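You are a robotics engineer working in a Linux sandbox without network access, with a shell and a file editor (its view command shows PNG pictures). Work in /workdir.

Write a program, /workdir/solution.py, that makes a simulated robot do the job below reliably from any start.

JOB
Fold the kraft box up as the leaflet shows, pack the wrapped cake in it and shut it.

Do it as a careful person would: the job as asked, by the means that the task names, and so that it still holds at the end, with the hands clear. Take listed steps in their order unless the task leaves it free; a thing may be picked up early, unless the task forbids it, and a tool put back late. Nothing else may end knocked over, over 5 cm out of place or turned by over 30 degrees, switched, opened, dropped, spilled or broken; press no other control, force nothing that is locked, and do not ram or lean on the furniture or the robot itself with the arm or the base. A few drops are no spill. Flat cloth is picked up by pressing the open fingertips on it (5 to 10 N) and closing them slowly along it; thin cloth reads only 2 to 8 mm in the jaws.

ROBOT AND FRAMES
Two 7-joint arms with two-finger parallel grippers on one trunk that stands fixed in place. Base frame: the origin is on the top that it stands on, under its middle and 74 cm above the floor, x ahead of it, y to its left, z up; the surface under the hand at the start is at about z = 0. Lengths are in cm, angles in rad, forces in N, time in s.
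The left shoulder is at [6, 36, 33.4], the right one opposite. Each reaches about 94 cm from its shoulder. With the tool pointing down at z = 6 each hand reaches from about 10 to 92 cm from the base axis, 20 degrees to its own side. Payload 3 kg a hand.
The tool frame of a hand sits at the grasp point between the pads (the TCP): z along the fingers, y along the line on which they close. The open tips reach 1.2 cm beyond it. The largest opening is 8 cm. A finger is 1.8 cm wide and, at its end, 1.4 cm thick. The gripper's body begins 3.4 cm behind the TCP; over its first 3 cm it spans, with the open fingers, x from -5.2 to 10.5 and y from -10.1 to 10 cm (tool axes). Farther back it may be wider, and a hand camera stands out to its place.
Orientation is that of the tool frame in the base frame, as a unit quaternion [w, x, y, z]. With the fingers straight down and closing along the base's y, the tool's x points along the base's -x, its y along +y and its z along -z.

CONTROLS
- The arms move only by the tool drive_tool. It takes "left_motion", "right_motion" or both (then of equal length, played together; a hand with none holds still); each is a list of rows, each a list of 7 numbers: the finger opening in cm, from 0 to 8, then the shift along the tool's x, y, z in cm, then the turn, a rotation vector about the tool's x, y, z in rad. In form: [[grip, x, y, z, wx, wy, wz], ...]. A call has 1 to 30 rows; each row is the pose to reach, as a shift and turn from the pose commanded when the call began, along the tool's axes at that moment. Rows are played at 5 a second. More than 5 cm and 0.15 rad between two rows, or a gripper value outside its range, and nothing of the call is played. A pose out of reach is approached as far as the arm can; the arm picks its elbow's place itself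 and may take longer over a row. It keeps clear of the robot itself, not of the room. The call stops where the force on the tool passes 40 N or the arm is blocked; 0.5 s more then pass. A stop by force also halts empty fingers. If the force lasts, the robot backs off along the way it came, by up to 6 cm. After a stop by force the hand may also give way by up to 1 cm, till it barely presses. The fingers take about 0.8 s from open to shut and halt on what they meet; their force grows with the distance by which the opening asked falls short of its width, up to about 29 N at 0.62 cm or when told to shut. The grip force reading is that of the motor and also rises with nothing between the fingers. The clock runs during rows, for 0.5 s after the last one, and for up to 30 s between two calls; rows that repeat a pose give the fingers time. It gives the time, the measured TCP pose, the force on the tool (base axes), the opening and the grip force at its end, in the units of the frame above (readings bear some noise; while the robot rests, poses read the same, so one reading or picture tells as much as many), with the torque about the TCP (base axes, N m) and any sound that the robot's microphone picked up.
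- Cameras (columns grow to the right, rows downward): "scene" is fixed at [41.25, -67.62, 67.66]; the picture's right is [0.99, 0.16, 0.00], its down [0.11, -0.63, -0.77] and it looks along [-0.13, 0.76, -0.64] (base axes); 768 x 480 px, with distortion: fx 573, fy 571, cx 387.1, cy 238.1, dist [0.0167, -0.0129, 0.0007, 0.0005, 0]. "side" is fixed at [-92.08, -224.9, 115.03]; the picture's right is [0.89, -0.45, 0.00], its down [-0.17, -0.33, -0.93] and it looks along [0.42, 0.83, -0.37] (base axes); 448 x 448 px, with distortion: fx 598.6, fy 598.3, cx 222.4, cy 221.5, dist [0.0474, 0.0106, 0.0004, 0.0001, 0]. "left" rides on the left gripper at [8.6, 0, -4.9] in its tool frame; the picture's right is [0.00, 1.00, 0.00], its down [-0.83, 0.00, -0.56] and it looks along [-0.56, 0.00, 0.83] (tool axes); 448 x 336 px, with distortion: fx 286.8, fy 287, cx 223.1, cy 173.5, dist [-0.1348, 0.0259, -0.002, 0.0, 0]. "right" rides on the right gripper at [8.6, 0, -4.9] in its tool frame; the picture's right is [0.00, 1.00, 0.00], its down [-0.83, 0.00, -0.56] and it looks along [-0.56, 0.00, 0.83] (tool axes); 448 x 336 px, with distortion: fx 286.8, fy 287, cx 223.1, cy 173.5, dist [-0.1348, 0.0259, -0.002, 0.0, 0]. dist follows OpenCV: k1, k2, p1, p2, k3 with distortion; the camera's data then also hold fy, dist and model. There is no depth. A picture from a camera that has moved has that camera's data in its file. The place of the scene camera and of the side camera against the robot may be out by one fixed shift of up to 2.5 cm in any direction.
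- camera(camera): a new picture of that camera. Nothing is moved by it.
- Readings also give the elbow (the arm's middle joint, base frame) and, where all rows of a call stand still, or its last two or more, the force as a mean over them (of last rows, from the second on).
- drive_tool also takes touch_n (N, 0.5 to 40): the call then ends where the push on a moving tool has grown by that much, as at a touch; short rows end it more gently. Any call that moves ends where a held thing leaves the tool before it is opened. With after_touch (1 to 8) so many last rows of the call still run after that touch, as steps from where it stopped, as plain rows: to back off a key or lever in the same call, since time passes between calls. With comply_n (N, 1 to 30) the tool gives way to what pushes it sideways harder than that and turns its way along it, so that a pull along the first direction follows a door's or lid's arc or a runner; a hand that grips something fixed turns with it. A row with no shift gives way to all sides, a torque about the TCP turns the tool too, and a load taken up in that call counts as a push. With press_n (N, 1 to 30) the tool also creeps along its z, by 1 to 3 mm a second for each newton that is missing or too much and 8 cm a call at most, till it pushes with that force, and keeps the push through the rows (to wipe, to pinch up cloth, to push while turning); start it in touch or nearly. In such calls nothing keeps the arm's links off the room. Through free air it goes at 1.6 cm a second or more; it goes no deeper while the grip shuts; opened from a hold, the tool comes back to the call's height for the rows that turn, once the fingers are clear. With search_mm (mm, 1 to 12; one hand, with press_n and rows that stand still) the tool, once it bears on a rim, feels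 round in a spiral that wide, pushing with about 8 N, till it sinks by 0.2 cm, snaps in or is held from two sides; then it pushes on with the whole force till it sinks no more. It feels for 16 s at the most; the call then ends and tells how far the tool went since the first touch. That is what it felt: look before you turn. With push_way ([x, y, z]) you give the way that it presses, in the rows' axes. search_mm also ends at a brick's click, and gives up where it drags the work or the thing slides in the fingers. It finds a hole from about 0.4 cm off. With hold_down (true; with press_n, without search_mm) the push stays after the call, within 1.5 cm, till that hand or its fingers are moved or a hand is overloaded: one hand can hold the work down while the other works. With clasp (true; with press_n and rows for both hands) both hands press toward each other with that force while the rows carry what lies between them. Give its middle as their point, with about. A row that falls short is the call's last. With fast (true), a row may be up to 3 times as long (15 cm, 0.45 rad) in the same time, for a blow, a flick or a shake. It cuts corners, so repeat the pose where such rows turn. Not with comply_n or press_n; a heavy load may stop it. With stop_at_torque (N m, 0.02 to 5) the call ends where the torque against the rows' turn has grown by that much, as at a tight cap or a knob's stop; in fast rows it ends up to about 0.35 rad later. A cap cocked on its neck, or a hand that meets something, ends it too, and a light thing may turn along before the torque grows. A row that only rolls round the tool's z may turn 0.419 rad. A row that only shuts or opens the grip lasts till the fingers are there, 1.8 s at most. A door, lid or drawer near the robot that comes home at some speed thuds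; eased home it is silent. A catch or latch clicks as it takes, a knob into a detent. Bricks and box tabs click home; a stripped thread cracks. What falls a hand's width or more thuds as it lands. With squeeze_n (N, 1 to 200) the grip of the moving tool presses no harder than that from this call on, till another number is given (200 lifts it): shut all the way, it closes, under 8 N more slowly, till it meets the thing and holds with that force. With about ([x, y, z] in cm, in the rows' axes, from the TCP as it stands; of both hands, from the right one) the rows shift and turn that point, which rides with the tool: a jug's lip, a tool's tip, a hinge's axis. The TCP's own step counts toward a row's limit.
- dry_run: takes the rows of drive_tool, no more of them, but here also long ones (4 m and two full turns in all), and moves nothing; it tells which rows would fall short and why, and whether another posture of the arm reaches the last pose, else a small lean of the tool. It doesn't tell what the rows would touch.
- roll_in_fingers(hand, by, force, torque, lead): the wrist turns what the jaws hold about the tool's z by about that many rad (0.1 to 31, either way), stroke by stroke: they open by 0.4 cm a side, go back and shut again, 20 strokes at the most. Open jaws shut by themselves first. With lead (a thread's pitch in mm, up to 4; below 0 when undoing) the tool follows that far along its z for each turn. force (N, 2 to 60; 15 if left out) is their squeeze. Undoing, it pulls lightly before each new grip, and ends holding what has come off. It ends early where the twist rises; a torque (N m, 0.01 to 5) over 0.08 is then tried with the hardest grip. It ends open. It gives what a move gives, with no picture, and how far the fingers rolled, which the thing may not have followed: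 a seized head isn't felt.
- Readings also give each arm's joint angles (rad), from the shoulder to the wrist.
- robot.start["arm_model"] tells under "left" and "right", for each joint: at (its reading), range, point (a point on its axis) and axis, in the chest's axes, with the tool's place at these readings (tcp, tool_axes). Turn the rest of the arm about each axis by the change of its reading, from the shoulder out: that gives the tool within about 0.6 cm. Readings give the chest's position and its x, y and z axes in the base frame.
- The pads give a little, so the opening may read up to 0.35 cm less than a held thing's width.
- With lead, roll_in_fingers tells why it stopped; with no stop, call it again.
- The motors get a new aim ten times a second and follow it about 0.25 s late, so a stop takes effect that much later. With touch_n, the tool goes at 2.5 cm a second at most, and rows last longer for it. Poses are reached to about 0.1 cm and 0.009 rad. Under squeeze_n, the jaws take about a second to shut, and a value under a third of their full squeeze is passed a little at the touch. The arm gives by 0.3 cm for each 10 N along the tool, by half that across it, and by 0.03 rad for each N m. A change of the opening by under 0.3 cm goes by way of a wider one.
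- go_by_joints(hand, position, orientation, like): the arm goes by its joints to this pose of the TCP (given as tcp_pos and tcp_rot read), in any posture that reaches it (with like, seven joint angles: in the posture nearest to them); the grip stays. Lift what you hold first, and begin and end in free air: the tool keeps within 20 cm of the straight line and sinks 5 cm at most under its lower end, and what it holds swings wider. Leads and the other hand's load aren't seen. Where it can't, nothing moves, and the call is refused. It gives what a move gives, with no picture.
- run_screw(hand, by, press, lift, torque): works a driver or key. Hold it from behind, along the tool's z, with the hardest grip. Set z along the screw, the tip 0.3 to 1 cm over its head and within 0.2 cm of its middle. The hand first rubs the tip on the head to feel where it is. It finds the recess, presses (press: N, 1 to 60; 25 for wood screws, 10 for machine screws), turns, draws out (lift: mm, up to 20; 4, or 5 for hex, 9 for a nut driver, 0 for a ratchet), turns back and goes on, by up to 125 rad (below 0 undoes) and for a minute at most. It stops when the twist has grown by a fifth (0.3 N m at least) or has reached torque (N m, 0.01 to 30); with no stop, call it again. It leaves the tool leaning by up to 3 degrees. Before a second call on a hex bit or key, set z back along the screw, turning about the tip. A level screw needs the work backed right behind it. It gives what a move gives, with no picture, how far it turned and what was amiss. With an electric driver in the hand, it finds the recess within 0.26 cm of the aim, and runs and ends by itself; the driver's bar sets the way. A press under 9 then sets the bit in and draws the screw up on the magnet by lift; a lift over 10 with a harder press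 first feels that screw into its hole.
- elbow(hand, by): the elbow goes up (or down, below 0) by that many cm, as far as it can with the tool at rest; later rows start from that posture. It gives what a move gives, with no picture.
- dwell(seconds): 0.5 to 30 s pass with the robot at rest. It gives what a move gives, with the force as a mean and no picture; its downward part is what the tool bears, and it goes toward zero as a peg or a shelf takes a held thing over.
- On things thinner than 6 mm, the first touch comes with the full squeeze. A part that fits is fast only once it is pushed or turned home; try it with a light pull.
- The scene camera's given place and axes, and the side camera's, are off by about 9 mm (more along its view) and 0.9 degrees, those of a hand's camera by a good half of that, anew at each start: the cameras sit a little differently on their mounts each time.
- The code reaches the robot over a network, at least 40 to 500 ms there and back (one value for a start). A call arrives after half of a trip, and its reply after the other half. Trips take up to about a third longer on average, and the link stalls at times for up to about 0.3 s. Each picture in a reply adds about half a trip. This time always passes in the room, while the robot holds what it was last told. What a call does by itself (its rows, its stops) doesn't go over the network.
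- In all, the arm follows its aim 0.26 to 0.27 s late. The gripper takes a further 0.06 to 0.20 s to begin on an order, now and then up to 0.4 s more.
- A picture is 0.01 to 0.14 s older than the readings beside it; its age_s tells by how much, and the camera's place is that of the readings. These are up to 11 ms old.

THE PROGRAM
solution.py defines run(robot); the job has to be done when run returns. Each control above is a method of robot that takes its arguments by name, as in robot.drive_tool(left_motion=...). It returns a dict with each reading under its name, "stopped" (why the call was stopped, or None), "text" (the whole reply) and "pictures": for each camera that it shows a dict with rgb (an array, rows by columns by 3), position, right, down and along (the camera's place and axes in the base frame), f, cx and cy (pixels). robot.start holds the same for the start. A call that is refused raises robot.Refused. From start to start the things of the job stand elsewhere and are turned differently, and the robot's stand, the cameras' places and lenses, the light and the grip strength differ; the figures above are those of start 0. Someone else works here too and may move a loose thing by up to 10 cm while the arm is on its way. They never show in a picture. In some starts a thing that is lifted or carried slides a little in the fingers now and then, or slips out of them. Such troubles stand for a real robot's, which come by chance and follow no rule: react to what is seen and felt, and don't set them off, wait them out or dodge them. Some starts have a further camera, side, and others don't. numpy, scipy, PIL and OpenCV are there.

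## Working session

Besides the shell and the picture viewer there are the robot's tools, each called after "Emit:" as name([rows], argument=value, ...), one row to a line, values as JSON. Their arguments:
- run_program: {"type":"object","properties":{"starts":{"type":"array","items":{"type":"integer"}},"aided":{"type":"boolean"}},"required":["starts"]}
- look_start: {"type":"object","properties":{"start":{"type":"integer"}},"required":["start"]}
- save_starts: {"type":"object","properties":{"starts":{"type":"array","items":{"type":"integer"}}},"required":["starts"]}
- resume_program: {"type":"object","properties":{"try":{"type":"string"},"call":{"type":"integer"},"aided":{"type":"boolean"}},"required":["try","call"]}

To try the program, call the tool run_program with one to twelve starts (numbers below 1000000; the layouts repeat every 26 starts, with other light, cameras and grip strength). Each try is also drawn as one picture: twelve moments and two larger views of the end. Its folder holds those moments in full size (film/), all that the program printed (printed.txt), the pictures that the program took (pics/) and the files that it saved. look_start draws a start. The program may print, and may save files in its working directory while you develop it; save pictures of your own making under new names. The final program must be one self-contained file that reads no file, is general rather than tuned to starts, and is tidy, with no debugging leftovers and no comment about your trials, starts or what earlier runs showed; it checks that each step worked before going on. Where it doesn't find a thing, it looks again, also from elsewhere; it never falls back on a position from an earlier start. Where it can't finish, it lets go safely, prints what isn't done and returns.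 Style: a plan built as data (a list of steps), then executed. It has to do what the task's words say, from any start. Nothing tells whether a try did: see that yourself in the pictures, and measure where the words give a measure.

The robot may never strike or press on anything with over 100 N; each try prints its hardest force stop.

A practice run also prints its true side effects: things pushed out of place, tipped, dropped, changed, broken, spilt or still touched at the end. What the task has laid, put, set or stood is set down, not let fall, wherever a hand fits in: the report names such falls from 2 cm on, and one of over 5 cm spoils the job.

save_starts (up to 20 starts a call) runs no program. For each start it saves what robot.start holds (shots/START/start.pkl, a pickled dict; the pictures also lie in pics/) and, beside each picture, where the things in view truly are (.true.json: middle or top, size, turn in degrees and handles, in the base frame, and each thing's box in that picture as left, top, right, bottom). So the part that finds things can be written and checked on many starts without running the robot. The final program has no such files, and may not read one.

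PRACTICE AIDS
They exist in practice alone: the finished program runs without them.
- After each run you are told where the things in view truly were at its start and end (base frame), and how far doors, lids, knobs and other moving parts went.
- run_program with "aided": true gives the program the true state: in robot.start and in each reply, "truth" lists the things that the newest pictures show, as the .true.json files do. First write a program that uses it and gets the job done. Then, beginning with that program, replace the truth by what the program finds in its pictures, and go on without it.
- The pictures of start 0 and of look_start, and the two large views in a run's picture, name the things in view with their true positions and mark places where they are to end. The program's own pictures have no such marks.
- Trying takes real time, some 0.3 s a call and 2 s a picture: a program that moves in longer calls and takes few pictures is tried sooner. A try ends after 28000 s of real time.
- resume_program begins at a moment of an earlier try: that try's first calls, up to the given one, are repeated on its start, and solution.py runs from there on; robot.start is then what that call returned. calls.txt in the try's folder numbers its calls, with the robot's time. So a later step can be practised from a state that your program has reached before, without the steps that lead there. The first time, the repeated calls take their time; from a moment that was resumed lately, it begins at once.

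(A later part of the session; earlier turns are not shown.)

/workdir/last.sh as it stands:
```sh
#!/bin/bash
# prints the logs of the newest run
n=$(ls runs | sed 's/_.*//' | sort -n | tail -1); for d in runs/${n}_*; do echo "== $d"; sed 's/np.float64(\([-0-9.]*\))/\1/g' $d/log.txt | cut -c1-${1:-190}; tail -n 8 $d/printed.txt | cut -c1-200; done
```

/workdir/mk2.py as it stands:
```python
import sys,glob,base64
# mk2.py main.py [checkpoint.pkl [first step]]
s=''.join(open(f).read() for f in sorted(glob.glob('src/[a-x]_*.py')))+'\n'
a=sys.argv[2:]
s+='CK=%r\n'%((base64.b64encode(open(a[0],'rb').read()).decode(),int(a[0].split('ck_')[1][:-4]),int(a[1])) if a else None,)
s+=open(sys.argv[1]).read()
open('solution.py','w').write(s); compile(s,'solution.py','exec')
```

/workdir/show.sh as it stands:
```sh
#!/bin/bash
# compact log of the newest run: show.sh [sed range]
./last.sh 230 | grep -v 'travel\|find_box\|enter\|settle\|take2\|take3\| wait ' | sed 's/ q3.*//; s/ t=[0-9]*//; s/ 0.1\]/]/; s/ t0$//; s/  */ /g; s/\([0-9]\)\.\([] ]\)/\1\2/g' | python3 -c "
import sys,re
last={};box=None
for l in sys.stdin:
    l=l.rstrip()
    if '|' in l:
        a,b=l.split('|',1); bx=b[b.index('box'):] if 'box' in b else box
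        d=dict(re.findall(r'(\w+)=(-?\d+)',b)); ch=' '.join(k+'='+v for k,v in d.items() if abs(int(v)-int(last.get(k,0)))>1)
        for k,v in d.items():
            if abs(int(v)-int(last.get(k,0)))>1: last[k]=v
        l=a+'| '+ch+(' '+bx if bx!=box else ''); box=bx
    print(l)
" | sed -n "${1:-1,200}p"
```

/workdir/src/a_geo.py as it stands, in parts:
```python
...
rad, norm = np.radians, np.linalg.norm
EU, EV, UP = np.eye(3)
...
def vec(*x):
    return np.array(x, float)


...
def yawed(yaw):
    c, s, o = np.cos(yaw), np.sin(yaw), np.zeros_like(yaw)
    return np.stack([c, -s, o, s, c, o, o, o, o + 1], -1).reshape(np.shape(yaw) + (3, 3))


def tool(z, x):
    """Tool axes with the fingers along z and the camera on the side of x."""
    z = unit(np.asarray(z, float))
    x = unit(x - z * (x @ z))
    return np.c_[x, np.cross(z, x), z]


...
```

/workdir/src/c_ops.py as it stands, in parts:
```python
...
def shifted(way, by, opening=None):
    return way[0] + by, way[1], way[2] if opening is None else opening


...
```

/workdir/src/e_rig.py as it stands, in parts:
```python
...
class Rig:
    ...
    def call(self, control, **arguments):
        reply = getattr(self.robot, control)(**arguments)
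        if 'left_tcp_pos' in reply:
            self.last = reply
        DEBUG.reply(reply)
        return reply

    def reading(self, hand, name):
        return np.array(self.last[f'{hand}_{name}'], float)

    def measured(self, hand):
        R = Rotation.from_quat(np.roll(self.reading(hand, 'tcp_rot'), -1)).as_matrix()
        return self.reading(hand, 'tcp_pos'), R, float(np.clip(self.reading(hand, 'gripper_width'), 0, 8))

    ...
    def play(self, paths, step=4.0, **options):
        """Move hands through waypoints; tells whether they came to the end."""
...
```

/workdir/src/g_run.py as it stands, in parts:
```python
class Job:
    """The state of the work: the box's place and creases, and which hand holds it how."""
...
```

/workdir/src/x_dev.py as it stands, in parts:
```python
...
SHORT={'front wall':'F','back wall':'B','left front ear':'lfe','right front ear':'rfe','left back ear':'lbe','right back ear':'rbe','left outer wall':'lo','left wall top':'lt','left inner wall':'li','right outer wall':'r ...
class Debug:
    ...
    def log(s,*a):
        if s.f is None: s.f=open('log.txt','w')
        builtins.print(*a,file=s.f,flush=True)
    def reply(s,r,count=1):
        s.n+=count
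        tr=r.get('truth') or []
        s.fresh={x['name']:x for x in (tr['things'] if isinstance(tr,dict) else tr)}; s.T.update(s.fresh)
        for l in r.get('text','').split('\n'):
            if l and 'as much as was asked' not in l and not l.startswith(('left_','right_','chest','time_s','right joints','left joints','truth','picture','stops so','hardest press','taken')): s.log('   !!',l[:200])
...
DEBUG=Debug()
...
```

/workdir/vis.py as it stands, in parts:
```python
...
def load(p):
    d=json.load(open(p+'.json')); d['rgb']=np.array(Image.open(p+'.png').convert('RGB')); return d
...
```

Emit:
resume_program(try="041_start13", call=72, aided=true)

```text
start 13: the program ran to its end; ended at 447 s after 119 calls; force stops 0; side effects: kraft flap is still touched; picture: runs/046_start13/film.png
truly, at the start (base frame, cm): kraft box middle [13.1, -14.9, 0.1], turned -96.0 degrees; wrapped cake middle [20.2, -59.1, 2.7], turned -130.0 degrees; kraft box inside top [13.5, -14.9, 0.2], turned -96.0 degrees; box leaflet middle [57.1, -17.8, 13.3], turned -106.0 degrees; kraft box tuck flap middle [41.5, -17.7, 0.1], turned to -0.0 degrees (shut 90.0, open 0.0); kraft box left lid wing middle [33.4, -6.4, 0.1], turned to 0.0 degrees (shut 90.0, open 0.0); kraft box lid middle [32.3, -16.8, 0.1], turned to -0.0 degrees (shut 90.0, open 0.0); red t-shirt middle [9.0, -89.3, 1.1]; kraft box right lid wing middle [31.3, -27.2, 0.1], turned to 0.0 degrees (shut 90.0, open 0.0); kraft box left back ear middle [23.7, -4.8, 0.1], turned to 0.0 degrees (shut 90.0, open 0.0); kraft box back wall middle [22.7, -15.8, 0.1], turned to -0.0 degrees (shut 90.0, open 0.0); cake tray middle [20.2, -59.1, 0.6], turned -130.0 degrees; yellow t-shirt middle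 [30.0, -89.3, 1.1]; kraft box right back ear middle [21.4, -26.8, 0.1], turned to 0.0 degrees (shut 90.0, open 0.0)
truly, at the end (base frame, cm): kraft box middle [37.6, 1.9, 1.9], turned -24.0 degrees; wrapped cake middle [20.2, -59.1, 2.7], turned -130.0 degrees; kraft box inside top [37.8, 2.3, 2.0], turned -24.0 degrees; kraft box tuck flap middle [47.4, 17.6, 16.9], turned to 52.6 degrees (shut 90.0, open 0.0); kraft box left inner wall middle [19.8, 9.8, 5.3], turned to 1.0 degrees (shut 90.0, open 0.0); kraft box lid middle [44.0, 12.2, 11.6], turned to -65.2 degrees (shut 90.0, open 0.0); kraft box left wall top middle [23.2, 8.3, 4.6], turned to 0.9 degrees (shut 90.0, open 0.0); kraft box left lid wing middle [34.7, 16.7, 12.5], turned to -18.7 degrees (shut 90.0, open 0.0); kraft box left outer wall middle [26.6, 6.8, 3.9], turned to -0.4 degrees (shut 90.0, open 0.0); kraft box left back ear middle [31.8, 8.4, 7.2], turned to 80.7 degrees (shut 90.0, open 0.0); kraft box left front ear middle [28.7, 1.6, 6.8], turned to 80.8 degrees (shut 90.0, open 0.0); kraft box back wall middle [40.8, 7.4, 5.8], turned to 84.3 degrees (shut 90.0, open 0.0); kraft box right back ear middle [47.2, 1.5, 4.3], turned to 89.5 degrees (shut 90.0, open 0.0); kraft box right wall top middle [46.2, -2.3, 7.6], turned to 73.0 degrees (shut 90.0, open 0.0); kraft box front wall middle [35.5, -4.4, 5.0], turned to 84.5 degrees (shut 90.0, open 0.0); kraft box right inner wall middle [45.4, -1.7, 4.3], turned to 104.6 degrees (shut 90.0, open 0.0)
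truly, parts that move: kraft box tuck flap turns from 90 (shut) to 0 (open) degrees: -0 at the start, -0 to 73.3 on the way, 52.6 at the end; kraft box left lid wing turns from 90 (shut) to 0 (open) degrees: 0 at the start, -40.7 to 0.2 on the way, -18.7 at the end; kraft box lid turns from 90 (shut) to 0 (open) degrees: -0 at the start, -138.8 to 7.1 on the way, -65.2 at the end; kraft box right lid wing turns from 90 (shut) to 0 (open) degrees: 0 at the start, -33.8 to 0.5 on the way, -15.7 at the end; kraft box left back ear turns from 90 (shut) to 0 (open) degrees: 0 at the start, -6 to 140.3 on the way, 80.7 at the end; kraft box back wall turns from 90 (shut) to 0 (open) degrees: -0 at the start, -0 to 142.6 on the way, 84.3 at the end; kraft box right back ear turns from 90 (shut) to 0 (open) degrees: 0 at the start, -6 to 140.7 on the way, 89.5 at the end; kraft box front wall turns from 90 (shut) to 0 (open) degrees: 57.3 at the start, 57 to 153.7 on the way, 84.5 at the end
```

```bash
cd /workdir; ./show.sh
```

```text
== runs/046_start13
 72 resume l [3.9 4.9 8.8] F [1 0 0] g=3.00 | F=57 box [33.8, 14.8,] 7.0
== raise_walls right ((1, 25, -1), 3.5, 1) spare 2.2 [(('left', ('tuck', 1, 25, -1)), array([34., 15., 7]))]
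 79 take1 l [ 4.2 27.7 4.7] F [ 0 -0 0] g=0.23 | T=62
 84 slid l [ 4.3 27.3 4.8] F [ 1 -2 4] g=0.16 | T=67
 87 go r [ 3.5 -3.4 3.5] F [ 1 -9 3] g=0.00 | F=144 lfe=-4 rfe=-4 T=70 box [33.9, 15.2,] 7.0
 88 bear r [ 3.5 -3.1 3.1] F [-1 -4 10] g=0.00 | F=151 lfe=-20 rfe=-20
 89 go l [ 4.2 12.6 23.5] F [-0 1 -2] g=0.19 | B=64 F=153 lfe=-28 L=7 rfe=-28 T=25 box [33.8, 15.5, 0.3] 7.0 t2
 91 go l [ 4.3 27.7 8 ] F [-0 8 2] g=0.22 | B=18 L=-13 T=56 box [33.9, 15.1,] 7.0
 92 go l [ 4.2 25.8 7.1] F [ 0 3 -0] g=0.20 | B=45 L=-57 T=73 box [33.8, 15.2,] 7.0
 93 go l [ 4.2 15.2 9.9] F [1 5 0] g=0.20 | B=141 lbe=-2 lfe=-30 L=-138 rbe=-2 rfe=-30 T=60 box [33.8, 15.3,] 7.0
 95 go l [ 4.2 20.1 12.6] F [ 1 0 -0] g=0.20 | B=94 L=-92 T=66 box [33.8, 15.4,] 7.0
 96 lift r [ 3.4 -3.1 5 ] F [ 0 -0 -0] g=0.00 | B=98 F=129 lfe=-14 L=-96 rfe=-14 box [33.6, 15.9,] 7.0
 97 go r [ 3.2 -9.7 12.1] F [-0 1 -1] g=0.00 | B=91 F=92 L=-89 box [33.7, 15.0,] 7.0
 ALL B=91 F=92 lbe=-1 lfe=-14 L=-89 rbe=-1 rfe=-14 T=66
CK 98 next 3
== turn_ear right ((1, 25, -1), 'front', 1, -1) spare 3.9 [(('left', ('tuck', 1, 25, -1)), array([34., 15., 7]))]
 98 slid l [ 4.2 20 12.6] F [-0 1 0] g=0.20 |  box [33.7, 14.9,] 7.0
102 go r [11.7 -8.8 5.6] F [-0 -0 0] g=5.00 | L=-87 box [33.7, 14.8,] 7.0
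104 pinch r [11.7 -8.8 5.7] F [-1 -1 3] g=0.19 | B=85 F=89 L=-83 rfe=-35 box [34.1, 14.3,] 7.0
105 go r [ 5.3 -3.6 5.7] F [2 0 4] g=0.19 | B=91 L=-89 rfe=139 box [33.6, 14.9,] 6.0
107 go r [ 8.9 -2.2 11.7] F [ 0 -0 0] g=2.48 | rfe=81 box [33.7, 14.9,] 7.0
 ALL B=90 F=90 lbe=-1 lfe=-14 L=-88 rbe=-1 rfe=81 T=66
CK 108 next 4
== turn_ear right ((1, 25, -1), 'back', -1, 1) spare 3.8 [(('left', ('tuck', 1, 25, -1)), array([34., 15., 7]))]
108 slid l [ 4.2 20 12.6] F [ 1 -0 -0] g=0.18 | 
112 go r [-12.5 6.2 5.5] F [-1 -0 1] g=4.98 | B=89 lw=-41 L=-87 box [33.7, 14.7,] 7.0
114 pinch r [-12.4 6.2 5.4] F [-0 -1 0] g=0.18 | lw=-19 box [33.8, 14.8,] 7.0
115 go r [-5.1 3.5 5.5] F [-2 -1 0] g=0.18 | lbe=140 box [33.9, 14.8,] 7.0
117 go r [-8.9 2.1 11.6] F [0 0 0] g=2.48 | lbe=81 box [33.8, 14.6,] 7.0
 ALL B=88 F=90 lbe=81 lfe=-14 lw=-19 L=-86 rbe=-1 rfe=81 T=66
CK 118 next 5
== turn_ear right ((1, 25, -1), 'front', -1, -1) spare 2.2 [(('left', ('tuck', 1, 25, -1)), array([34., 15., 7]))]
118 slid l [ 4.2 20 12.5] F [-0 1 0] g=0.18 | 
122 go r [-12 -8.8 5.4] F [-0 -0 1] g=4.98 | B=87 L=-85 box [33.8, 14.5,] 7.0
124 pinch r [-12 -8.8 5.4] F [-0 -2 3] g=0.21 | lfe=-35 box [33.6, 14.3,] 6.0
125 go r [-5.2 -3.6 5.5] F [ 0 -1 1] g=0.21 | B=90 lfe=140 L=-87 box [33.9, 14.8,] 7.0
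127 go r [-8.9 -2.1 11.6] F [ 0 0 -1] g=2.49 | lfe=82 box [33.8, 14.8,] 7.0
 ALL B=90 F=90 lbe=81 lfe=82 lw=-19 L=-88 rbe=-1 rfe=81 T=66
CK 128 next 6
== turn_ear right ((-1, 25, 1), 'back', 1, 1) spare 2.8 [(('left', ('tuck', 1, 25, -1)), array([ 38., 19., -13])), (('left', ('tuck', -1, 25, 1)), array([ 38., 19., 347]))]
130 slid l [ 4.3 19.8 12.6] F [ 0 -0 -0] g=0.20 | B=80 L=-77 box [37.6, 17.4,] -13.0
136 take1 l [-4.3 23.8 8.1] F [-1 1 -0] g=0.19 | B=62 L=-73 box [37.5, 18.6, 0.2] -14.0 t1
141 slid l [-4.3 19.9 12.5] F [1 1 1] g=0.19 | B=78 box [37.1, 16.9,] -14.0
== turn_ear right ((-1, 25, 1), 'back', 1, 1) spare 2.7 [(('left', ('tuck', -1, 25, 1)), array([ 38., 18., -14]))]
141 slid l [-4.3 19.9 12.5] F [1 1 1] g=0.19 | 
146 go r [12.6 6.1 5.5] F [ 2 -0 1] g=4.96 | rw=-34 T=63 box [37.2, 16.9,] -14.0
148 pinch r [12.4 6.2 5.6] F [-1 0 3] g=0.20 | B=89 L=-85 rw=-16 box [37.4, 18.2,] -14.0
149 go r [5.1 3.6 5.6] F [-2 1 3] g=0.21 | rbe=140 box [37.9, 18.4,] -13.0
151 go r [ 8.9 2.2 11.6] F [ 0 -0 1] g=2.51 | B=87 L=-83 rbe=82 box [37.4, 18.1,] -14.0
 ALL B=87 F=90 lbe=81 lfe=81 lw=-19 L=-83 rbe=82 rfe=81 rw=-16 T=64
CK 152 next 7
== roll_side right ((-1, 25, 1), 1, 1) spare 2.4 [(('left', ('tuck', -1, 25, 1)), array([ 34., 24., -64]))]
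155 slid l [-4.2 19.9 12.6] F [-1 -0 0] g=0.19 | B=78 L=-72 box [32.3, 23.7,] -64.0
== roll_side right ((-1, 25, 1), 1, 1) spare 2.4 [(('left', ('tuck', -1, 25, 1)), array([ 34., 24., -64]))]
155 slid l [-4.2 19.9 12.6] F [-1 -0 0] g=0.19 | 
156 go l [-7.4 18.3 17.5] F [1 0 0] g=0.19 | B=82 li=2 lo=6 lt=2 L=-64 T=55 box [32.6, 24.2, 2.4] -64.0 t10
163 go r [18.2 0.1 4.6] F [ 0 0 -0] g=8.00 | ro=-2 box [32.7, 24.3, 2.3] -64.0 t10
164 go r [16.6 0.1 9.7] F [-0 -1 0] g=8.00 | B=85 ri=7 ro=25 rt=8 box [32.9, 23.9, 0.8] -64.0 t1
165 go r [14.2 0 11.8] F [-0 -0 -1] g=8.00 | F=86 ro=40 box [33.1, 24.1, 0.3] -64.0 t1
166 go r [11.6 0.1 13.5] F [0 0 0] g=7.13 | rbe=84 rfe=84 ro=55 T=53 box [33.1, 24.1, 0.2] -64.0 t1
167 go r [ 8.6 0 13.9] F [1 1 0] g=6.00 | F=84 L=-62 rbe=87 rfe=87 ro=74 box [33.1, 24.2,] -64.0
168 go r [ 5.7 0 13.3] F [-0 -1 -0] g=5.02 | rbe=90 rfe=90 ro=90
169 go r [ 3.6 -0 11.8] F [1 0 1] g=4.00 | ri=14 rt=40 box [32.9, 24.3,] -65.0
171 go r [23.5 -0 7.8] F [ 1 -0 1] g=6.96 | rbe=82 rfe=82 ri=1 ro=46 rt=20 box [33.1, 24.1,] -64.0
172 go r [19 -0 8.3] F [ 0 1 -0] g=6.96 | rbe=84 ro=52
173 go r [15.5 -0.1 9.1] F [ 1 -0 0] g=6.96 | rbe=87 rfe=86 ro=69
174 go r [12.6 -0 8.8] F [ 1 -0 1] g=6.96 | rfe=88 ri=3 ro=82 rt=25
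175 go r [9.2 0.1 8.5] F [ 1 0 -0] g=5.64 | rbe=90 rfe=90 ri=8 ro=90 rt=34 box [33.0, 24.2,] -64.0
176 go r [7.6 0.1 7.4] F [1 0 1] g=5.30 | ri=17 rt=70
177 go r [7.1 0 5.8] F [-0 -0 1] g=4.44 | ri=38 rt=85 box [33.1, 24.0,] -64.0
178 go r [7.5 0.1 4.7] F [-1 -1 1] g=2.85 | ri=61 rt=90 box [33.2, 23.9,] -64.0
179 go r [7.8 0 4.3] F [2 0 1] g=1.54 | ri=81 rt=88 box [33.2, 24.1,] -64.0
181 pinch r [8.3 0.1 4.3] F [-1 0 1] g=0.64 | ri=107 rt=73 box [33.3, 24.0,] -64.0
182 go r [ 8.6 -0.2 13.3] F [ 1 -0 -0] g=3.02 | ri=105 box [33.2, 24.1,] -64.0
183 go l [-4.2 19.9 12.5] F [-0 -0 1] g=0.18 | L=-81 T=64 box [33.2, 24.0, 0.2] -64.0 t1
 ALL B=85 F=84 lbe=81 lfe=81 li=2 lw=-19 lt=2 L=-81 rbe=90 rfe=90 ri=105 rw=-16 ro=90 rt=73 T=64
CK 184 next 8
== roll_side right ((-1, 25, 1), -1, 1) spare 1.2 [(('left', ('tuck', -1, 25, 1)), array([ 38., 2., -24]))]
186 slid l [-4.2 19.8 12.6] F [-1 -1 0] g=0.18 |  box [37.2, 1.7,] -24.0
== roll_side right ((-1, 25, 1), -1, 1) spare 1.2 [(('left', ('tuck', -1, 25, 1)), array([ 38., 2., -24]))]
186 slid l [-4.2 19.8 12.6] F [-1 -1 0] g=0.18 | 
187 go l [-1.2 18.4 19 ] F [-1 0 -1] g=0.18 | L=-66 T=53 box [37.6, 1.9, 2.0] -24.0 t11
 jump refused it found no way there; nothing moved
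 !! right hand out of reach, approached as far as the arm can: row 26 (row 26: the arm would meet the other arm; short by 1.7 cm and 0.017 rad)
FAILED a hand was stopped on its way
 ALL B=84 F=84 lbe=81 lfe=81 li=1 lw=-19 lt=1 L=-65 rbe=90 rfe=90 ri=105 rw=-16 ro=90 rt=73 T=53
```

```bash
cd /workdir; grep -n -i 'click\|sound\|thud' runs/046_start13/log.txt runs/046_start13/printed.txt | head; ./last.sh 260 | tail -n 16; ls runs/046_start13 runs/046_start13/pics | head -60
```

```text
181 pinch  r [8.3 0.1 4.3] F [-1.  0.  1.] g=0.64 | B=86 F=84 lbe=81 lfe=81 L=-62 rbe=90 rfe=90 ri=107 rw=-16 ro=90 rt=73 T=52 box [33.3, 24.0, 0.1] -64.0 t0 t=415 q3 0.15 -0.37 gap 12.3
182 go     r [ 8.6 -0.2 13.3] F [ 1. -0. -0.] g=3.02 | B=86 F=84 lbe=81 lfe=81 L=-62 rbe=90 rfe=90 ri=105 rw=-16 ro=90 rt=73 T=52 box [33.2, 24.1, 0.1] -64.0 t0 t=417 q3 0.15 -0.45 gap 9.3
183 go     l [-4.2 19.9 12.5] F [-0. -0.  1.] g=0.18 | B=85 F=84 lbe=81 lfe=81 L=-81 rbe=90 rfe=90 ri=105 rw=-16 ro=90 rt=73 T=64 box [33.2, 24.0, 0.2] -64.0 t1 t=418 q3 0.13 -0.45 gap 11.3
  ALL B=85 F=84 lbe=81 lfe=81 li=2 lw=-19 lt=2 L=-81 rbe=90 rfe=90 ri=105 rw=-16 ro=90 rt=73 T=64
CK 184 next 8
== roll_side right ((-1, 25, 1), -1, 1) spare 1.2 [(('left', ('tuck', -1, 25, 1)), array([ 38.,   2., -24.]))]
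   travel right stops 0 score 1.5
186 slid   l [-4.2 19.8 12.6] F [-1. -1.  0.] g=0.18 | B=84 lbe=81 lfe=81 lt=1 L=-80 rbe=90 rfe=90 ri=105 rw=-16 ro=90 rt=73 T=63 box [37.2, 1.7, 0.1] -24.0 t0 t=432 q3 0.42 -0.00 gap 51.9
== roll_side right ((-1, 25, 1), -1, 1) spare 1.2 [(('left', ('tuck', -1, 25, 1)), array([ 38.,   2., -24.]))]
186 slid   l [-4.2 19.8 12.6] F [-1. -1.  0.] g=0.18 | B=84 lbe=81 lfe=81 lt=1 L=-80 rbe=90 rfe=90 ri=105 rw=-16 ro=90 rt=73 T=63 box [37.2, 1.7, 0.1] -24.0 t0 t=432 q3 0.42 -0.00 gap 51.9
187 go     l [-1.2 18.4 19. ] F [-1.  0. -1.] g=0.18 | B=84 lbe=81 lfe=81 lt=1 L=-66 rbe=90 rfe=90 ri=105 rw=-16 ro=90 rt=73 T=53 box [37.6, 1.9, 2.0] -24.0 t11 t=440 q3 0.53 -0.00 gap 48.9
   travel right stops 1 score 0.0
   jump refused it found no way there; nothing moved
   !! right hand out of reach, approached as far as the arm can: row 26 (row 26: the arm would meet the other arm; short by 1.7 cm and 0.017 rad)
FAILED a hand was stopped on its way
  ALL B=84 F=84 lbe=81 lfe=81 li=1 lw=-19 lt=1 L=-65 rbe=90 rfe=90 ri=105 rw=-16 ro=90 rt=73 T=53
runs/046_start13:
calls.txt
ck_108.pkl
ck_118.pkl
ck_128.pkl
ck_152.pkl
ck_184.pkl
ck_98.pkl
film
film.png
log.txt
pics
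printed.txt
solution.py

runs/046_start13/pics:
093_scene.json
093_scene.png
109_right.json
109_right.png
124_scene.json
124_scene.png
127_right.json
127_right.png
136_scene.json
136_scene.png
139_right.json
139_right.png
147_scene.json
147_scene.png
150_right.json
150_right.png
158_scene.json
158_scene.png
177_right.json
177_right.png
185_scene.json
185_scene.png
193_right.json
193_right.png
219_scene.json
219_scene.png
227_scene.json
227_scene.png
```

View /workdir/runs/046_start13/film.png

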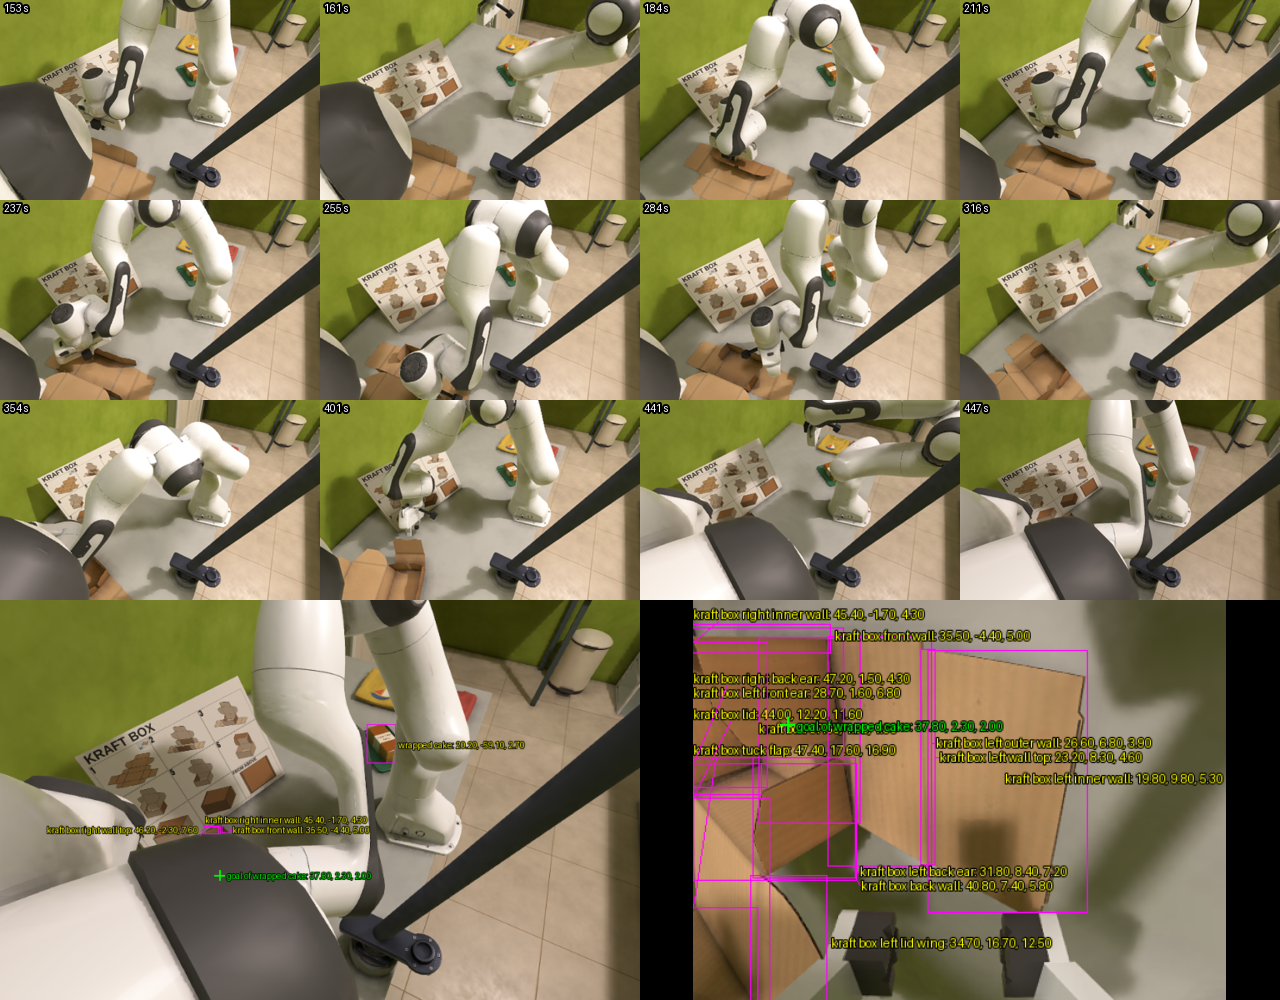

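```bash
cd /workdir; sed -n 170,184p runs/046_start13/calls.txt; cat > t_c.py <<'E'
def run(robot):
    DEBUG.reply(robot.start,0); job=Job(robot); job.place=vec(33.2,24.1,rad(-64.2)); rig=job.rig
    def show(tag):
        DEBUG.log(tag,'g %.2f'%rig.measured('right')[2],rig.reading('right','contact_force').round(0),rig.last['right_grip_force'],{SHORT[n[10:]]:x['now'] for n,x in DEBUG.fresh.items() if n[10:] in ('right outer wall','right wall top','right inner wall')},[(k,v) for k,v in rig.last.items() if not k.startswith(('left_','right_','chest','text','truth','pict'))])
    rig.call('camera',camera='right'); show('start')
    R=rig.aim['right'][1]
    Z=yawed(job.place[2]); home=(job.place*[1,1,0]+Z@vec(8.34,0,4.33),Z@tool(-UP,-EV),0)
    rig.play({'right':[shifted(home,-0.4*Z@EU,1.5)]},step=1); show('near')
    for g in (1.1,0.75,0.4):
        rig.play({'right':[shifted(home,-max(g-.7,0)/2*Z@EU,g)]*2},squeeze_n=10); show('g%.1f'%g); DEBUG.log([l for l in rig.last['text'].split('\n') if not l.startswith(('left','right_','chest','truth'))])
    rig.play({'right':[shifted(home,0,3)]*3+[shifted(home,6*UP,3)]}); show('open')
    rig.play({'right':[shifted(home,6*UP,0)]*3}); show('shut')
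    rig.play({'right':[shifted(home,3.9*UP,0)]},touch_n=6,step=0.3); show('press')
    rig.play({'right':[shifted(home,9*UP,0)]}); show('up')
    rig.call('camera',camera='right')
E
python3 mk2.py t_c.py
```

```text
170 397.8 s dwell
171 400.6 s drive_tool
172 402.0 s drive_tool
173 403.2 s drive_tool
174 404.2 s drive_tool
175 405.6 s drive_tool
176 407.4 s drive_tool
177 409.1 s drive_tool
178 410.1 s drive_tool
179 412.4 s drive_tool
180 413.6 s drive_tool
181 414.6 s drive_tool
182 416.6 s drive_tool
183 417.6 s drive_tool
184 417.7 s camera
```

Emit:
resume_program(try="046_start13", call=179, aided=true)

```text
start 13: the program ran to its end; ended at 423 s after 10 calls; force stops 0; side effects: kraft flap is still touched; picture: runs/047_start13/film.png
truly, at the start (base frame, cm): kraft box middle [13.1, -14.9, 0.1], turned -96.0 degrees; wrapped cake middle [20.2, -59.1, 2.7], turned -130.0 degrees; kraft box inside top [13.5, -14.9, 0.2], turned -96.0 degrees; box leaflet middle [57.1, -17.8, 13.3], turned -106.0 degrees; kraft box tuck flap middle [41.5, -17.7, 0.1], turned to -0.0 degrees (shut 90.0, open 0.0); kraft box left lid wing middle [33.4, -6.4, 0.1], turned to 0.0 degrees (shut 90.0, open 0.0); kraft box lid middle [32.3, -16.8, 0.1], turned to -0.0 degrees (shut 90.0, open 0.0); red t-shirt middle [9.0, -89.3, 1.1]; kraft box right lid wing middle [31.3, -27.2, 0.1], turned to 0.0 degrees (shut 90.0, open 0.0); kraft box left back ear middle [23.7, -4.8, 0.1], turned to 0.0 degrees (shut 90.0, open 0.0); kraft box back wall middle [22.7, -15.8, 0.1], turned to -0.0 degrees (shut 90.0, open 0.0); cake tray middle [20.2, -59.1, 0.6], turned -130.0 degrees; yellow t-shirt middle [30.0, -89.3, 1.1]; kraft box right back ear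 middle [21.4, -26.8, 0.1], turned to 0.0 degrees (shut 90.0, open 0.0)
truly, at the end (base frame, cm): kraft box middle [33.0, 24.0, 0.1], turned -64.0 degrees; wrapped cake middle [20.2, -59.1, 2.7], turned -130.0 degrees; kraft box inside top [33.4, 24.1, 0.2], turned -64.0 degrees; kraft box tuck flap middle [49.8, 32.2, 15.2], turned to 51.8 degrees (shut 90.0, open 0.0); kraft box right inner wall middle [37.3, 15.1, 7.6], turned to 59.2 degrees (shut 90.0, open 0.0); kraft box right wall top middle [38.8, 12.1, 6.0], turned to 46.0 degrees (shut 90.0, open 0.0); kraft box right back ear middle [40.2, 17.8, 3.9], turned to 82.4 degrees (shut 90.0, open 0.0); kraft box right front ear middle [33.4, 14.5, 3.9], turned to 82.8 degrees (shut 90.0, open 0.0); kraft box lid middle [44.1, 29.4, 9.7], turned to -60.5 degrees (shut 90.0, open 0.0); kraft box right outer wall middle [37.8, 14.2, 2.9], turned to 50.1 degrees (shut 90.0, open 0.0); kraft box left lid wing middle [40.0, 38.9, 8.9], turned to -18.5 degrees (shut 90.0, open 0.0); kraft box right lid wing middle [49.0, 20.2, 9.0], turned to -16.6 degrees (shut 90.0, open 0.0); kraft box back wall middle [38.9, 26.8, 3.7], turned to 83.7 degrees (shut 90.0, open 0.0); kraft box front wall middle [27.2, 21.2, 3.7], turned to 84.1 degrees (shut 90.0, open 0.0); kraft box left back ear middle [32.6, 33.5, 3.8], turned to 80.8 degrees (shut 90.0, open 0.0); kraft box left front ear middle [25.8, 30.2, 3.8], turned to 80.6 degrees (shut 90.0, open 0.0)
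truly, parts that move: kraft box tuck flap turns from 90 (shut) to 0 (open) degrees: -0 at the start, -0 to 74 on the way, 51.8 at the end; kraft box left lid wing turns from 90 (shut) to 0 (open) degrees: 0 at the start, -40.5 to 0.2 on the way, -18.5 at the end; kraft box lid turns from 90 (shut) to 0 (open) degrees: -0 at the start, -138.7 to 6.6 on the way, -60.5 at the end; kraft box right lid wing turns from 90 (shut) to 0 (open) degrees: 0 at the start, -36.5 to 0.5 on the way, -16.6 at the end; kraft box left back ear turns from 90 (shut) to 0 (open) degrees: 0 at the start, -5.4 to 140.3 on the way, 80.8 at the end; kraft box back wall turns from 90 (shut) to 0 (open) degrees: -0 at the start, -0 to 142.2 on the way, 83.7 at the end; kraft box right back ear turns from 90 (shut) to 0 (open) degrees: 0 at the start, -5.4 to 140.3 on the way, 82.4 at the end; kraft box front wall turns from 90 (shut) to 0 (open) degrees: 57.3 at the start, 57.1 to 153.8 on the way, 84.1 at the end
```

```bash
cd /workdir; ./last.sh 400; ls runs/047*/pics
```

```text
== runs/047_start13
start g 1.56 [-0. -1.  2.] 1.6 {'ri': 79.9, 'ro': 89.5, 'rt': 89.1} [('stopped', None), ('time_s', 410.6), ("right joints allow a turn about the tool's z of", [1.92, -4.887]), ('arm_model', {'left': {'at': [-0.00122, 0.67195, 0.92101, 1.65894, -0.58643, 1.1102, 1.08629], 'range': [[-2.86234, 2.86234], [-1.72788, 1.72788], [-2.86234, 2.86234], [0.10472, 3.03687], [-2.86234, 2.86234], [-0.57596, 3.1
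near g 1.51 [ 1.  2. -1.] 1.0 {'ri': 86.7, 'ro': 89.3, 'rt': 82.8} [('stopped', None), ('time_s', 412.1), ("right joints allow a turn about the tool's z of", [1.92, -4.887])]
   !! stopped in row 2 (right hand): the held thing left the tool; the commanded pose is now the measured one
g1.1 g 1.14 [-0.  1. -0.] 0.0 {'ri': 101.1, 'ro': 89.5, 'rt': 72.9} [('stopped', 'stopped in row 2 (right hand): the held thing left the tool; the commanded pose is now the measured one'), ('time_s', 413.3), ("right joints allow a turn about the tool's z of", [1.92, -4.887]), ('stopped in row 2 (right hand)', 'the held thing left the tool; the commanded pose is now the measured one')]
['time_s: 413.3', "right joints allow a turn about the tool's z of: [1.92, -4.887]", 'stopped in row 2 (right hand): the held thing left the tool; the commanded pose is now the measured one']
g0.8 g 0.75 [1. 1. 0.] 1.4 {'ri': 104.9, 'ro': 89.7, 'rt': 73.9} [('stopped', None), ('time_s', 414.3), ("right joints allow a turn about the tool's z of", [2.094, -4.887])]
['time_s: 414.3', "right joints allow a turn about the tool's z of: [2.094, -4.887]"]
g0.4 g 0.63 [0. 1. 0.] 16.2 {'ri': 108.3, 'ro': 89.8, 'rt': 71.9} [('stopped', None), ('time_s', 415.4), ("right joints allow a turn about the tool's z of", [2.094, -4.887])]
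['time_s: 415.4', "right joints allow a turn about the tool's z of: [2.094, -4.887]"]
open g 3.03 [ 0. -0.  0.] 0.0 {'ri': 59.1, 'rt': 48.5, 'ro': 50.6} [('stopped', None), ('time_s', 417.2), ("right joints allow a turn about the tool's z of", [2.094, -4.887])]
shut g 0.00 [-0.  0.  0.] 10.6 {'ri': 59.1, 'rt': 48.5, 'ro': 50.5} [('stopped', None), ('time_s', 419.8), ("right joints allow a turn about the tool's z of", [2.094, -4.887])]
press g 0.00 [0. 1. 2.] 10.1 {'ri': 68.1, 'rt': 46.0, 'ro': 50.2} [('stopped', "stopped in row 6 (right hand): the force on the tool changed by as much as was asked; the commanded pose now lies on the row's line, as far along as the tool got"), ('time_s', 421.6), ("right joints allow a turn about the tool's z of", [2.094, -4.887]), ('stopped in row 6 (right hand)', "the force on the tool changed b
up g 0.00 [-0. -0.  1.] 9.6 {'ri': 59.2, 'rt': 46.0, 'ro': 50.1} [('stopped', None), ('time_s', 422.7), ("right joints allow a turn about the tool's z of", [2.094, -4.887])]
218_right.json
218_right.png
228_right.json
228_right.png
```

```bash
cd /workdir; cat > t_c.py <<'E'
def run(robot):
    DEBUG.reply(robot.start,0); job=Job(robot); job.place=vec(33.2,24.1,rad(-64.2)); rig=job.rig
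    def show(tag):
        DEBUG.log(tag,'z %.2f g %.2f'%(rig.measured('right')[0][2],rig.measured('right')[2]),rig.reading('right','contact_force').round(0),rig.last['right_grip_force'],{SHORT[n[10:]]:x['now'] for n,x in DEBUG.fresh.items() if n[10:] in ('right outer wall','right wall top','right inner wall')},[(k,v) for k,v in rig.last.items() if not k.startswith(('left','right','chest','text','truth','pict','stop','time','arm_m'))])
    rig.call('camera',camera='right'); show('start')
    Z=yawed(job.place[2]); home=(job.place*[1,1,0]+Z@vec(8.34,0,4.33),Z@tool(-UP,-EV),0)
    rig.play({'right':[shifted(home,0,1.5)]},step=1); show('near')
    rig.play({'right':[home]},squeeze_n=10); show('shut')
    for dz in (.2,.35,.5,.65,.8):
        rig.play({'right':[shifted(home,-dz*UP)]}); show('down %.2f'%dz)
        if rig.reading('right','contact_force')[2]>18: break
    rig.play({'right':[shifted(rig.aim['right'],0,3)]*3}); show('open')
    rig.play({'right':[shifted(home,6*UP,3)]}); show('up')
    rig.call('dwell',seconds=3); show('later')
    rig.call('camera',camera='right')
E
python3 mk2.py t_c.py
```

```text
(no output)
```

Emit:
resume_program(try="046_start13", call=179, aided=true)

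```text
start 13: the program ran to its end; ended at 424 s after 12 calls; force stops 0; side effects: kraft flap is still touched; picture: runs/048_start13/film.png
truly, at the start (base frame, cm): kraft box middle [13.1, -14.9, 0.1], turned -96.0 degrees; wrapped cake middle [20.2, -59.1, 2.7], turned -130.0 degrees; kraft box inside top [13.5, -14.9, 0.2], turned -96.0 degrees; box leaflet middle [57.1, -17.8, 13.3], turned -106.0 degrees; kraft box tuck flap middle [41.5, -17.7, 0.1], turned to -0.0 degrees (shut 90.0, open 0.0); kraft box left lid wing middle [33.4, -6.4, 0.1], turned to 0.0 degrees (shut 90.0, open 0.0); kraft box lid middle [32.3, -16.8, 0.1], turned to -0.0 degrees (shut 90.0, open 0.0); red t-shirt middle [9.0, -89.3, 1.1]; kraft box right lid wing middle [31.3, -27.2, 0.1], turned to 0.0 degrees (shut 90.0, open 0.0); kraft box left back ear middle [23.7, -4.8, 0.1], turned to 0.0 degrees (shut 90.0, open 0.0); kraft box back wall middle [22.7, -15.8, 0.1], turned to -0.0 degrees (shut 90.0, open 0.0); cake tray middle [20.2, -59.1, 0.6], turned -130.0 degrees; yellow t-shirt middle [30.0, -89.3, 1.1]; kraft box right back ear middle [21.4, -26.8, 0.1], turned to 0.0 degrees (shut 90.0, open 0.0)
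truly, at the end (base frame, cm): kraft box middle [33.1, 24.1, 0.1], turned -64.0 degrees; wrapped cake middle [20.2, -59.1, 2.7], turned -130.0 degrees; kraft box inside top [33.4, 24.3, 0.2], turned -64.0 degrees; kraft box right wall top middle [36.7, 16.6, 7.4], turned to 72.9 degrees (shut 90.0, open 0.0); kraft box tuck flap middle [49.8, 32.2, 15.2], turned to 51.8 degrees (shut 90.0, open 0.0); kraft box right inner wall middle [36.6, 16.8, 3.9], turned to 106.2 degrees (shut 90.0, open 0.0); kraft box right outer wall middle [36.8, 16.3, 3.8], turned to 89.7 degrees (shut 90.0, open 0.0); kraft box right back ear middle [40.0, 18.2, 3.8], turned to 89.5 degrees (shut 90.0, open 0.0); kraft box right front ear middle [33.3, 14.9, 3.8], turned to 89.5 degrees (shut 90.0, open 0.0); kraft box lid middle [44.1, 29.4, 9.6], turned to -61.2 degrees (shut 90.0, open 0.0); kraft box left lid wing middle [40.0, 39.0, 8.9], turned to -18.5 degrees (shut 90.0, open 0.0); kraft box back wall middle [38.9, 26.9, 3.7], turned to 84.3 degrees (shut 90.0, open 0.0); kraft box front wall middle [27.2, 21.3, 3.7], turned to 84.3 degrees (shut 90.0, open 0.0); kraft box right lid wing middle [49.0, 20.3, 9.0], turned to -16.7 degrees (shut 90.0, open 0.0); kraft box left back ear middle [32.6, 33.6, 3.8], turned to 81.1 degrees (shut 90.0, open 0.0); kraft box left outer wall middle [27.8, 35.1, 0.1], turned to 0.4 degrees (shut 90.0, open 0.0)
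truly, parts that move: kraft box tuck flap turns from 90 (shut) to 0 (open) degrees: -0 at the start, -0 to 51.8 on the way, 51.8 at the end; kraft box left lid wing turns from 90 (shut) to 0 (open) degrees: 0 at the start, -18.5 to 0 on the way, -18.5 at the end; kraft box lid turns from 90 (shut) to 0 (open) degrees: -0 at the start, -61.4 to -0 on the way, -61.2 at the end; kraft box right lid wing turns from 90 (shut) to 0 (open) degrees: 0 at the start, -16.7 to 0 on the way, -16.7 at the end; kraft box left back ear turns from 90 (shut) to 0 (open) degrees: 0 at the start, 0 to 81.1 on the way, 81.1 at the end; kraft box back wall turns from 90 (shut) to 0 (open) degrees: -0 at the start, -0 to 84.8 on the way, 84.3 at the end; kraft box right back ear turns from 90 (shut) to 0 (open) degrees: 0 at the start, 0 to 89.6 on the way, 89.5 at the end; kraft box right inner wall turns from 90 (shut) to 0 (open) degrees: 79.9 at the start, 79.9 to 106.6 on the way, 106.2 at the end
```

```bash
cd /workdir; ./last.sh 300
```

```text
== runs/048_start13
start z 4.25 g 1.56 [-0. -1.  2.] 1.6 {'ri': 79.9, 'ro': 89.5, 'rt': 89.1} []
near z 4.42 g 1.50 [0. 1. 0.] 1.0 {'ri': 86.3, 'ro': 89.3, 'rt': 83.5} []
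shut z 4.40 g 0.98 [ 0. -1.  0.] 9.3 {'ri': 100.1, 'ro': 89.9, 'rt': 75.1} []
down 0.20 z 4.27 g 0.62 [1. 1. 1.] 20.9 {'ri': 106.6, 'ro': 89.9, 'rt': 73.6} []
down 0.35 z 4.22 g 0.62 [-0.  3.  2.] 20.8 {'ri': 106.4, 'ro': 89.8, 'rt': 73.9} []
down 0.50 z 4.22 g 0.63 [-1. -1.  5.] 20.7 {'ri': 106.6, 'ro': 90.0, 'rt': 73.6} []
down 0.65 z 4.22 g 0.62 [-3. -2.  9.] 21.2 {'ri': 106.6, 'ro': 90.0, 'rt': 73.7} []
down 0.80 z 4.22 g 0.63 [ 0. -1. 13.] 20.7 {'ri': 106.5, 'ro': 90.0, 'rt': 73.7} []
open z 4.20 g 3.02 [-1. -0.  0.] 0.0 {'ri': 106.2, 'ro': 89.7, 'rt': 73.0} []
up z 10.41 g 3.02 [0. 0. 1.] 0.0 {'rt': 73.0, 'ri': 106.2, 'ro': 89.7} []
later z 10.38 g 3.02 [-1.  0. -0.] 0.1 {'rt': 72.9, 'ri': 106.2, 'ro': 89.7} []
```

```bash
cd /workdir; cat vis.py; ls runs/048_start13/pics runs/041_start13/pics runs/041_start8/pics; cat runs/048_start13/pics/*right.json | head -c 1500
```

```text
import numpy as np, cv2, json
from PIL import Image
def load(p):
    d=json.load(open(p+'.json')); d['rgb']=np.array(Image.open(p+'.png').convert('RGB')); return d
def project(cam,P):
    P=np.asarray(P,float); X=(P-np.array(cam['position']))@np.array([cam['right'],cam['down'],cam['along']]).T
    z=np.maximum(X[...,2],1e-3); x=X[...,0]/z; y=X[...,1]/z; k1,k2,p1,p2,k3=cam['dist']; r2=np.minimum(x*x+y*y,2.5); k=1+k1*r2+k2*r2*r2+k3*r2**3
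    xd=x*k+2*p1*x*y+p2*(r2+2*x*x); yd=y*k+p1*(r2+2*y*y)+2*p2*x*y
    return np.stack([cam['f']*xd+cam['cx'],cam['fy']*yd+cam['cy']],-1)
def ortho(cam,c,yaw,ur,vr,res=0.04,z=0.2):
    u=np.arange(ur[0],ur[1],res); v=np.arange(vr[1],vr[0],-res); U,V=np.meshgrid(u,v)
    P=np.stack([c[0]+U*np.cos(yaw)-V*np.sin(yaw),c[1]+U*np.sin(yaw)+V*np.cos(yaw),0*U+z],-1)
    m=project(cam,P).astype(np.float32)
    return cv2.remap(cam['rgb'],m[...,0],m[...,1],cv2.INTER_CUBIC)
runs/041_start13/pics:
000_left.json
000_left.png
000_right.json
000_right.png
000_scene.json
000_scene.png
000_side.json
000_side.png
018_left.json
018_left.png
025_right.json
025_right.png
042_scene.json
042_scene.png
068_left.json
068_left.png
075_right.json
075_right.png
091_scene.json
091_scene.png
106_right.json
106_right.png
111_scene.json
111_scene.png

runs/041_start8/pics:
000_left.json
000_left.png
000_right.json
000_right.png
000_scene.json
000_scene.png
000_side.json
000_side.png
017_left.json
017_left.png
024_right.json
024_right.png
042_scene.json
042_scene.png
065_scene.json
065_scene.png

runs/048_start13/pics:
219_right.json
219_right.png
230_right.json
230_right.png
{"position": [29.34, 13.51, 9.11], "right": [-0.4355, 0.8996, -0.0318], "down": [0.7375, 0.3768, 0.5605], "along": [0.5163, 0.2206, -0.8276], "f": 286.8, "cx": 223.1, "cy": 173.5, "fy": 287.0, "dist": [-0.1348, 0.0259, -0.002, 0.0, 0], "model": "radial", "age_s": 0.043}{"position": [29.08, 12.7, 15.26], "right": [-0.4356, 0.9001, -0.0041], "down": [0.745, 0.3631, 0.5595], "along": [0.5051, 0.2407, -0.8288], "f": 286.8, "cx": 223.1, "cy": 173.5, "fy": 287.0, "dist": [-0.1348, 0.0259, -0.002, 0.0, 0], "model": "radial", "age_s": 0.043}
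```

View /workdir/runs/048_start13/film.png

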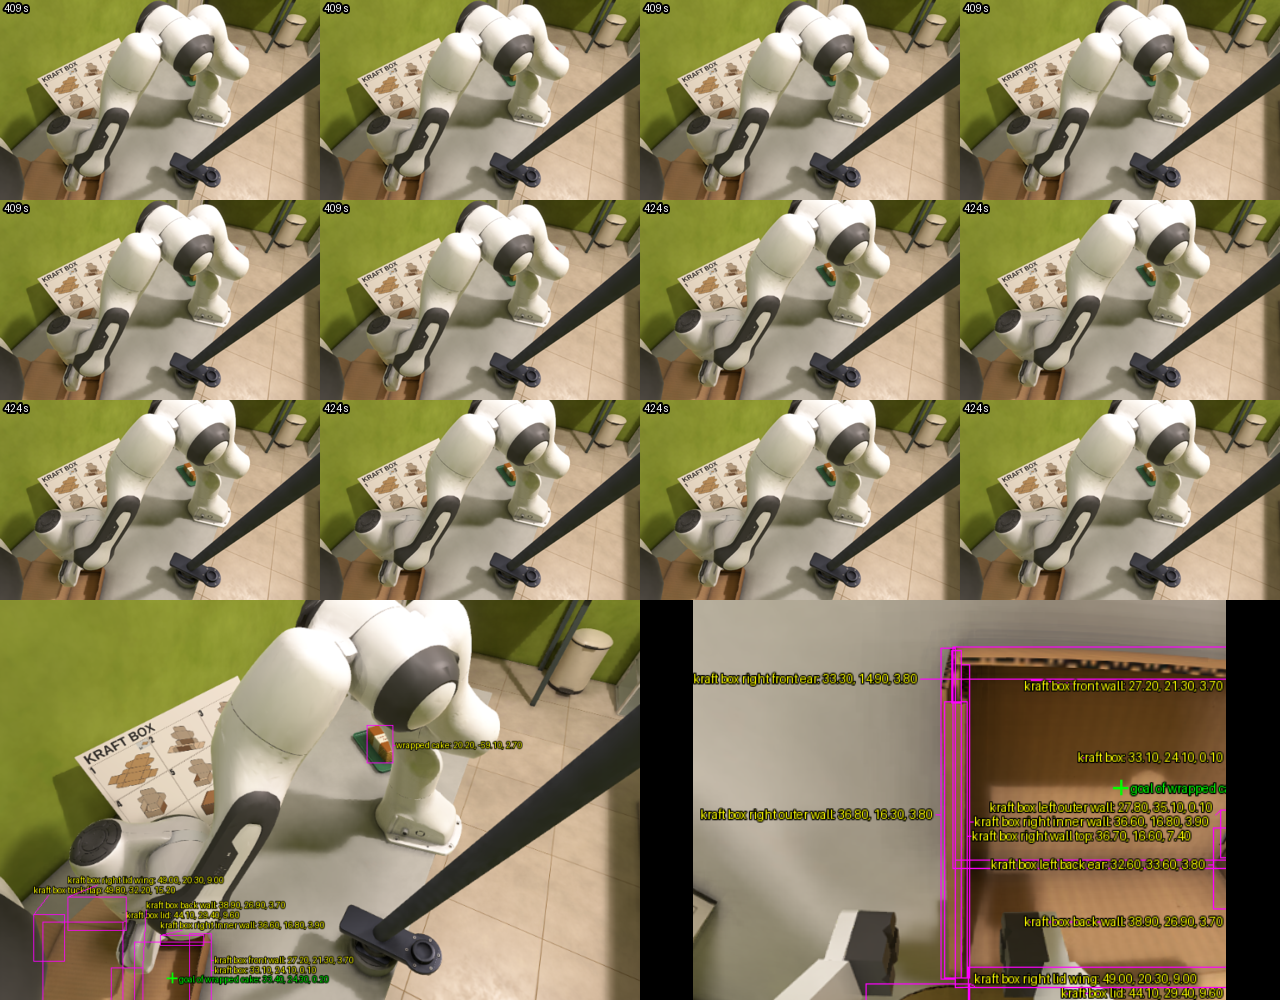

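```bash
cd /workdir; python3 - <<'E'
from vis import *
ims=[load(p)['rgb'] for p in ('runs/041_start13/pics/068_left','runs/041_start13/pics/075_right','runs/041_start8/pics/017_left','runs/046_start13/pics/127_right','runs/046_start13/pics/150_right','runs/046_start13/pics/193_right')]
Image.fromarray(np.vstack([np.hstack(ims[:3]),np.hstack(ims[3:])])).save('pics/m1.png')
E
```

```text
(no output)
```

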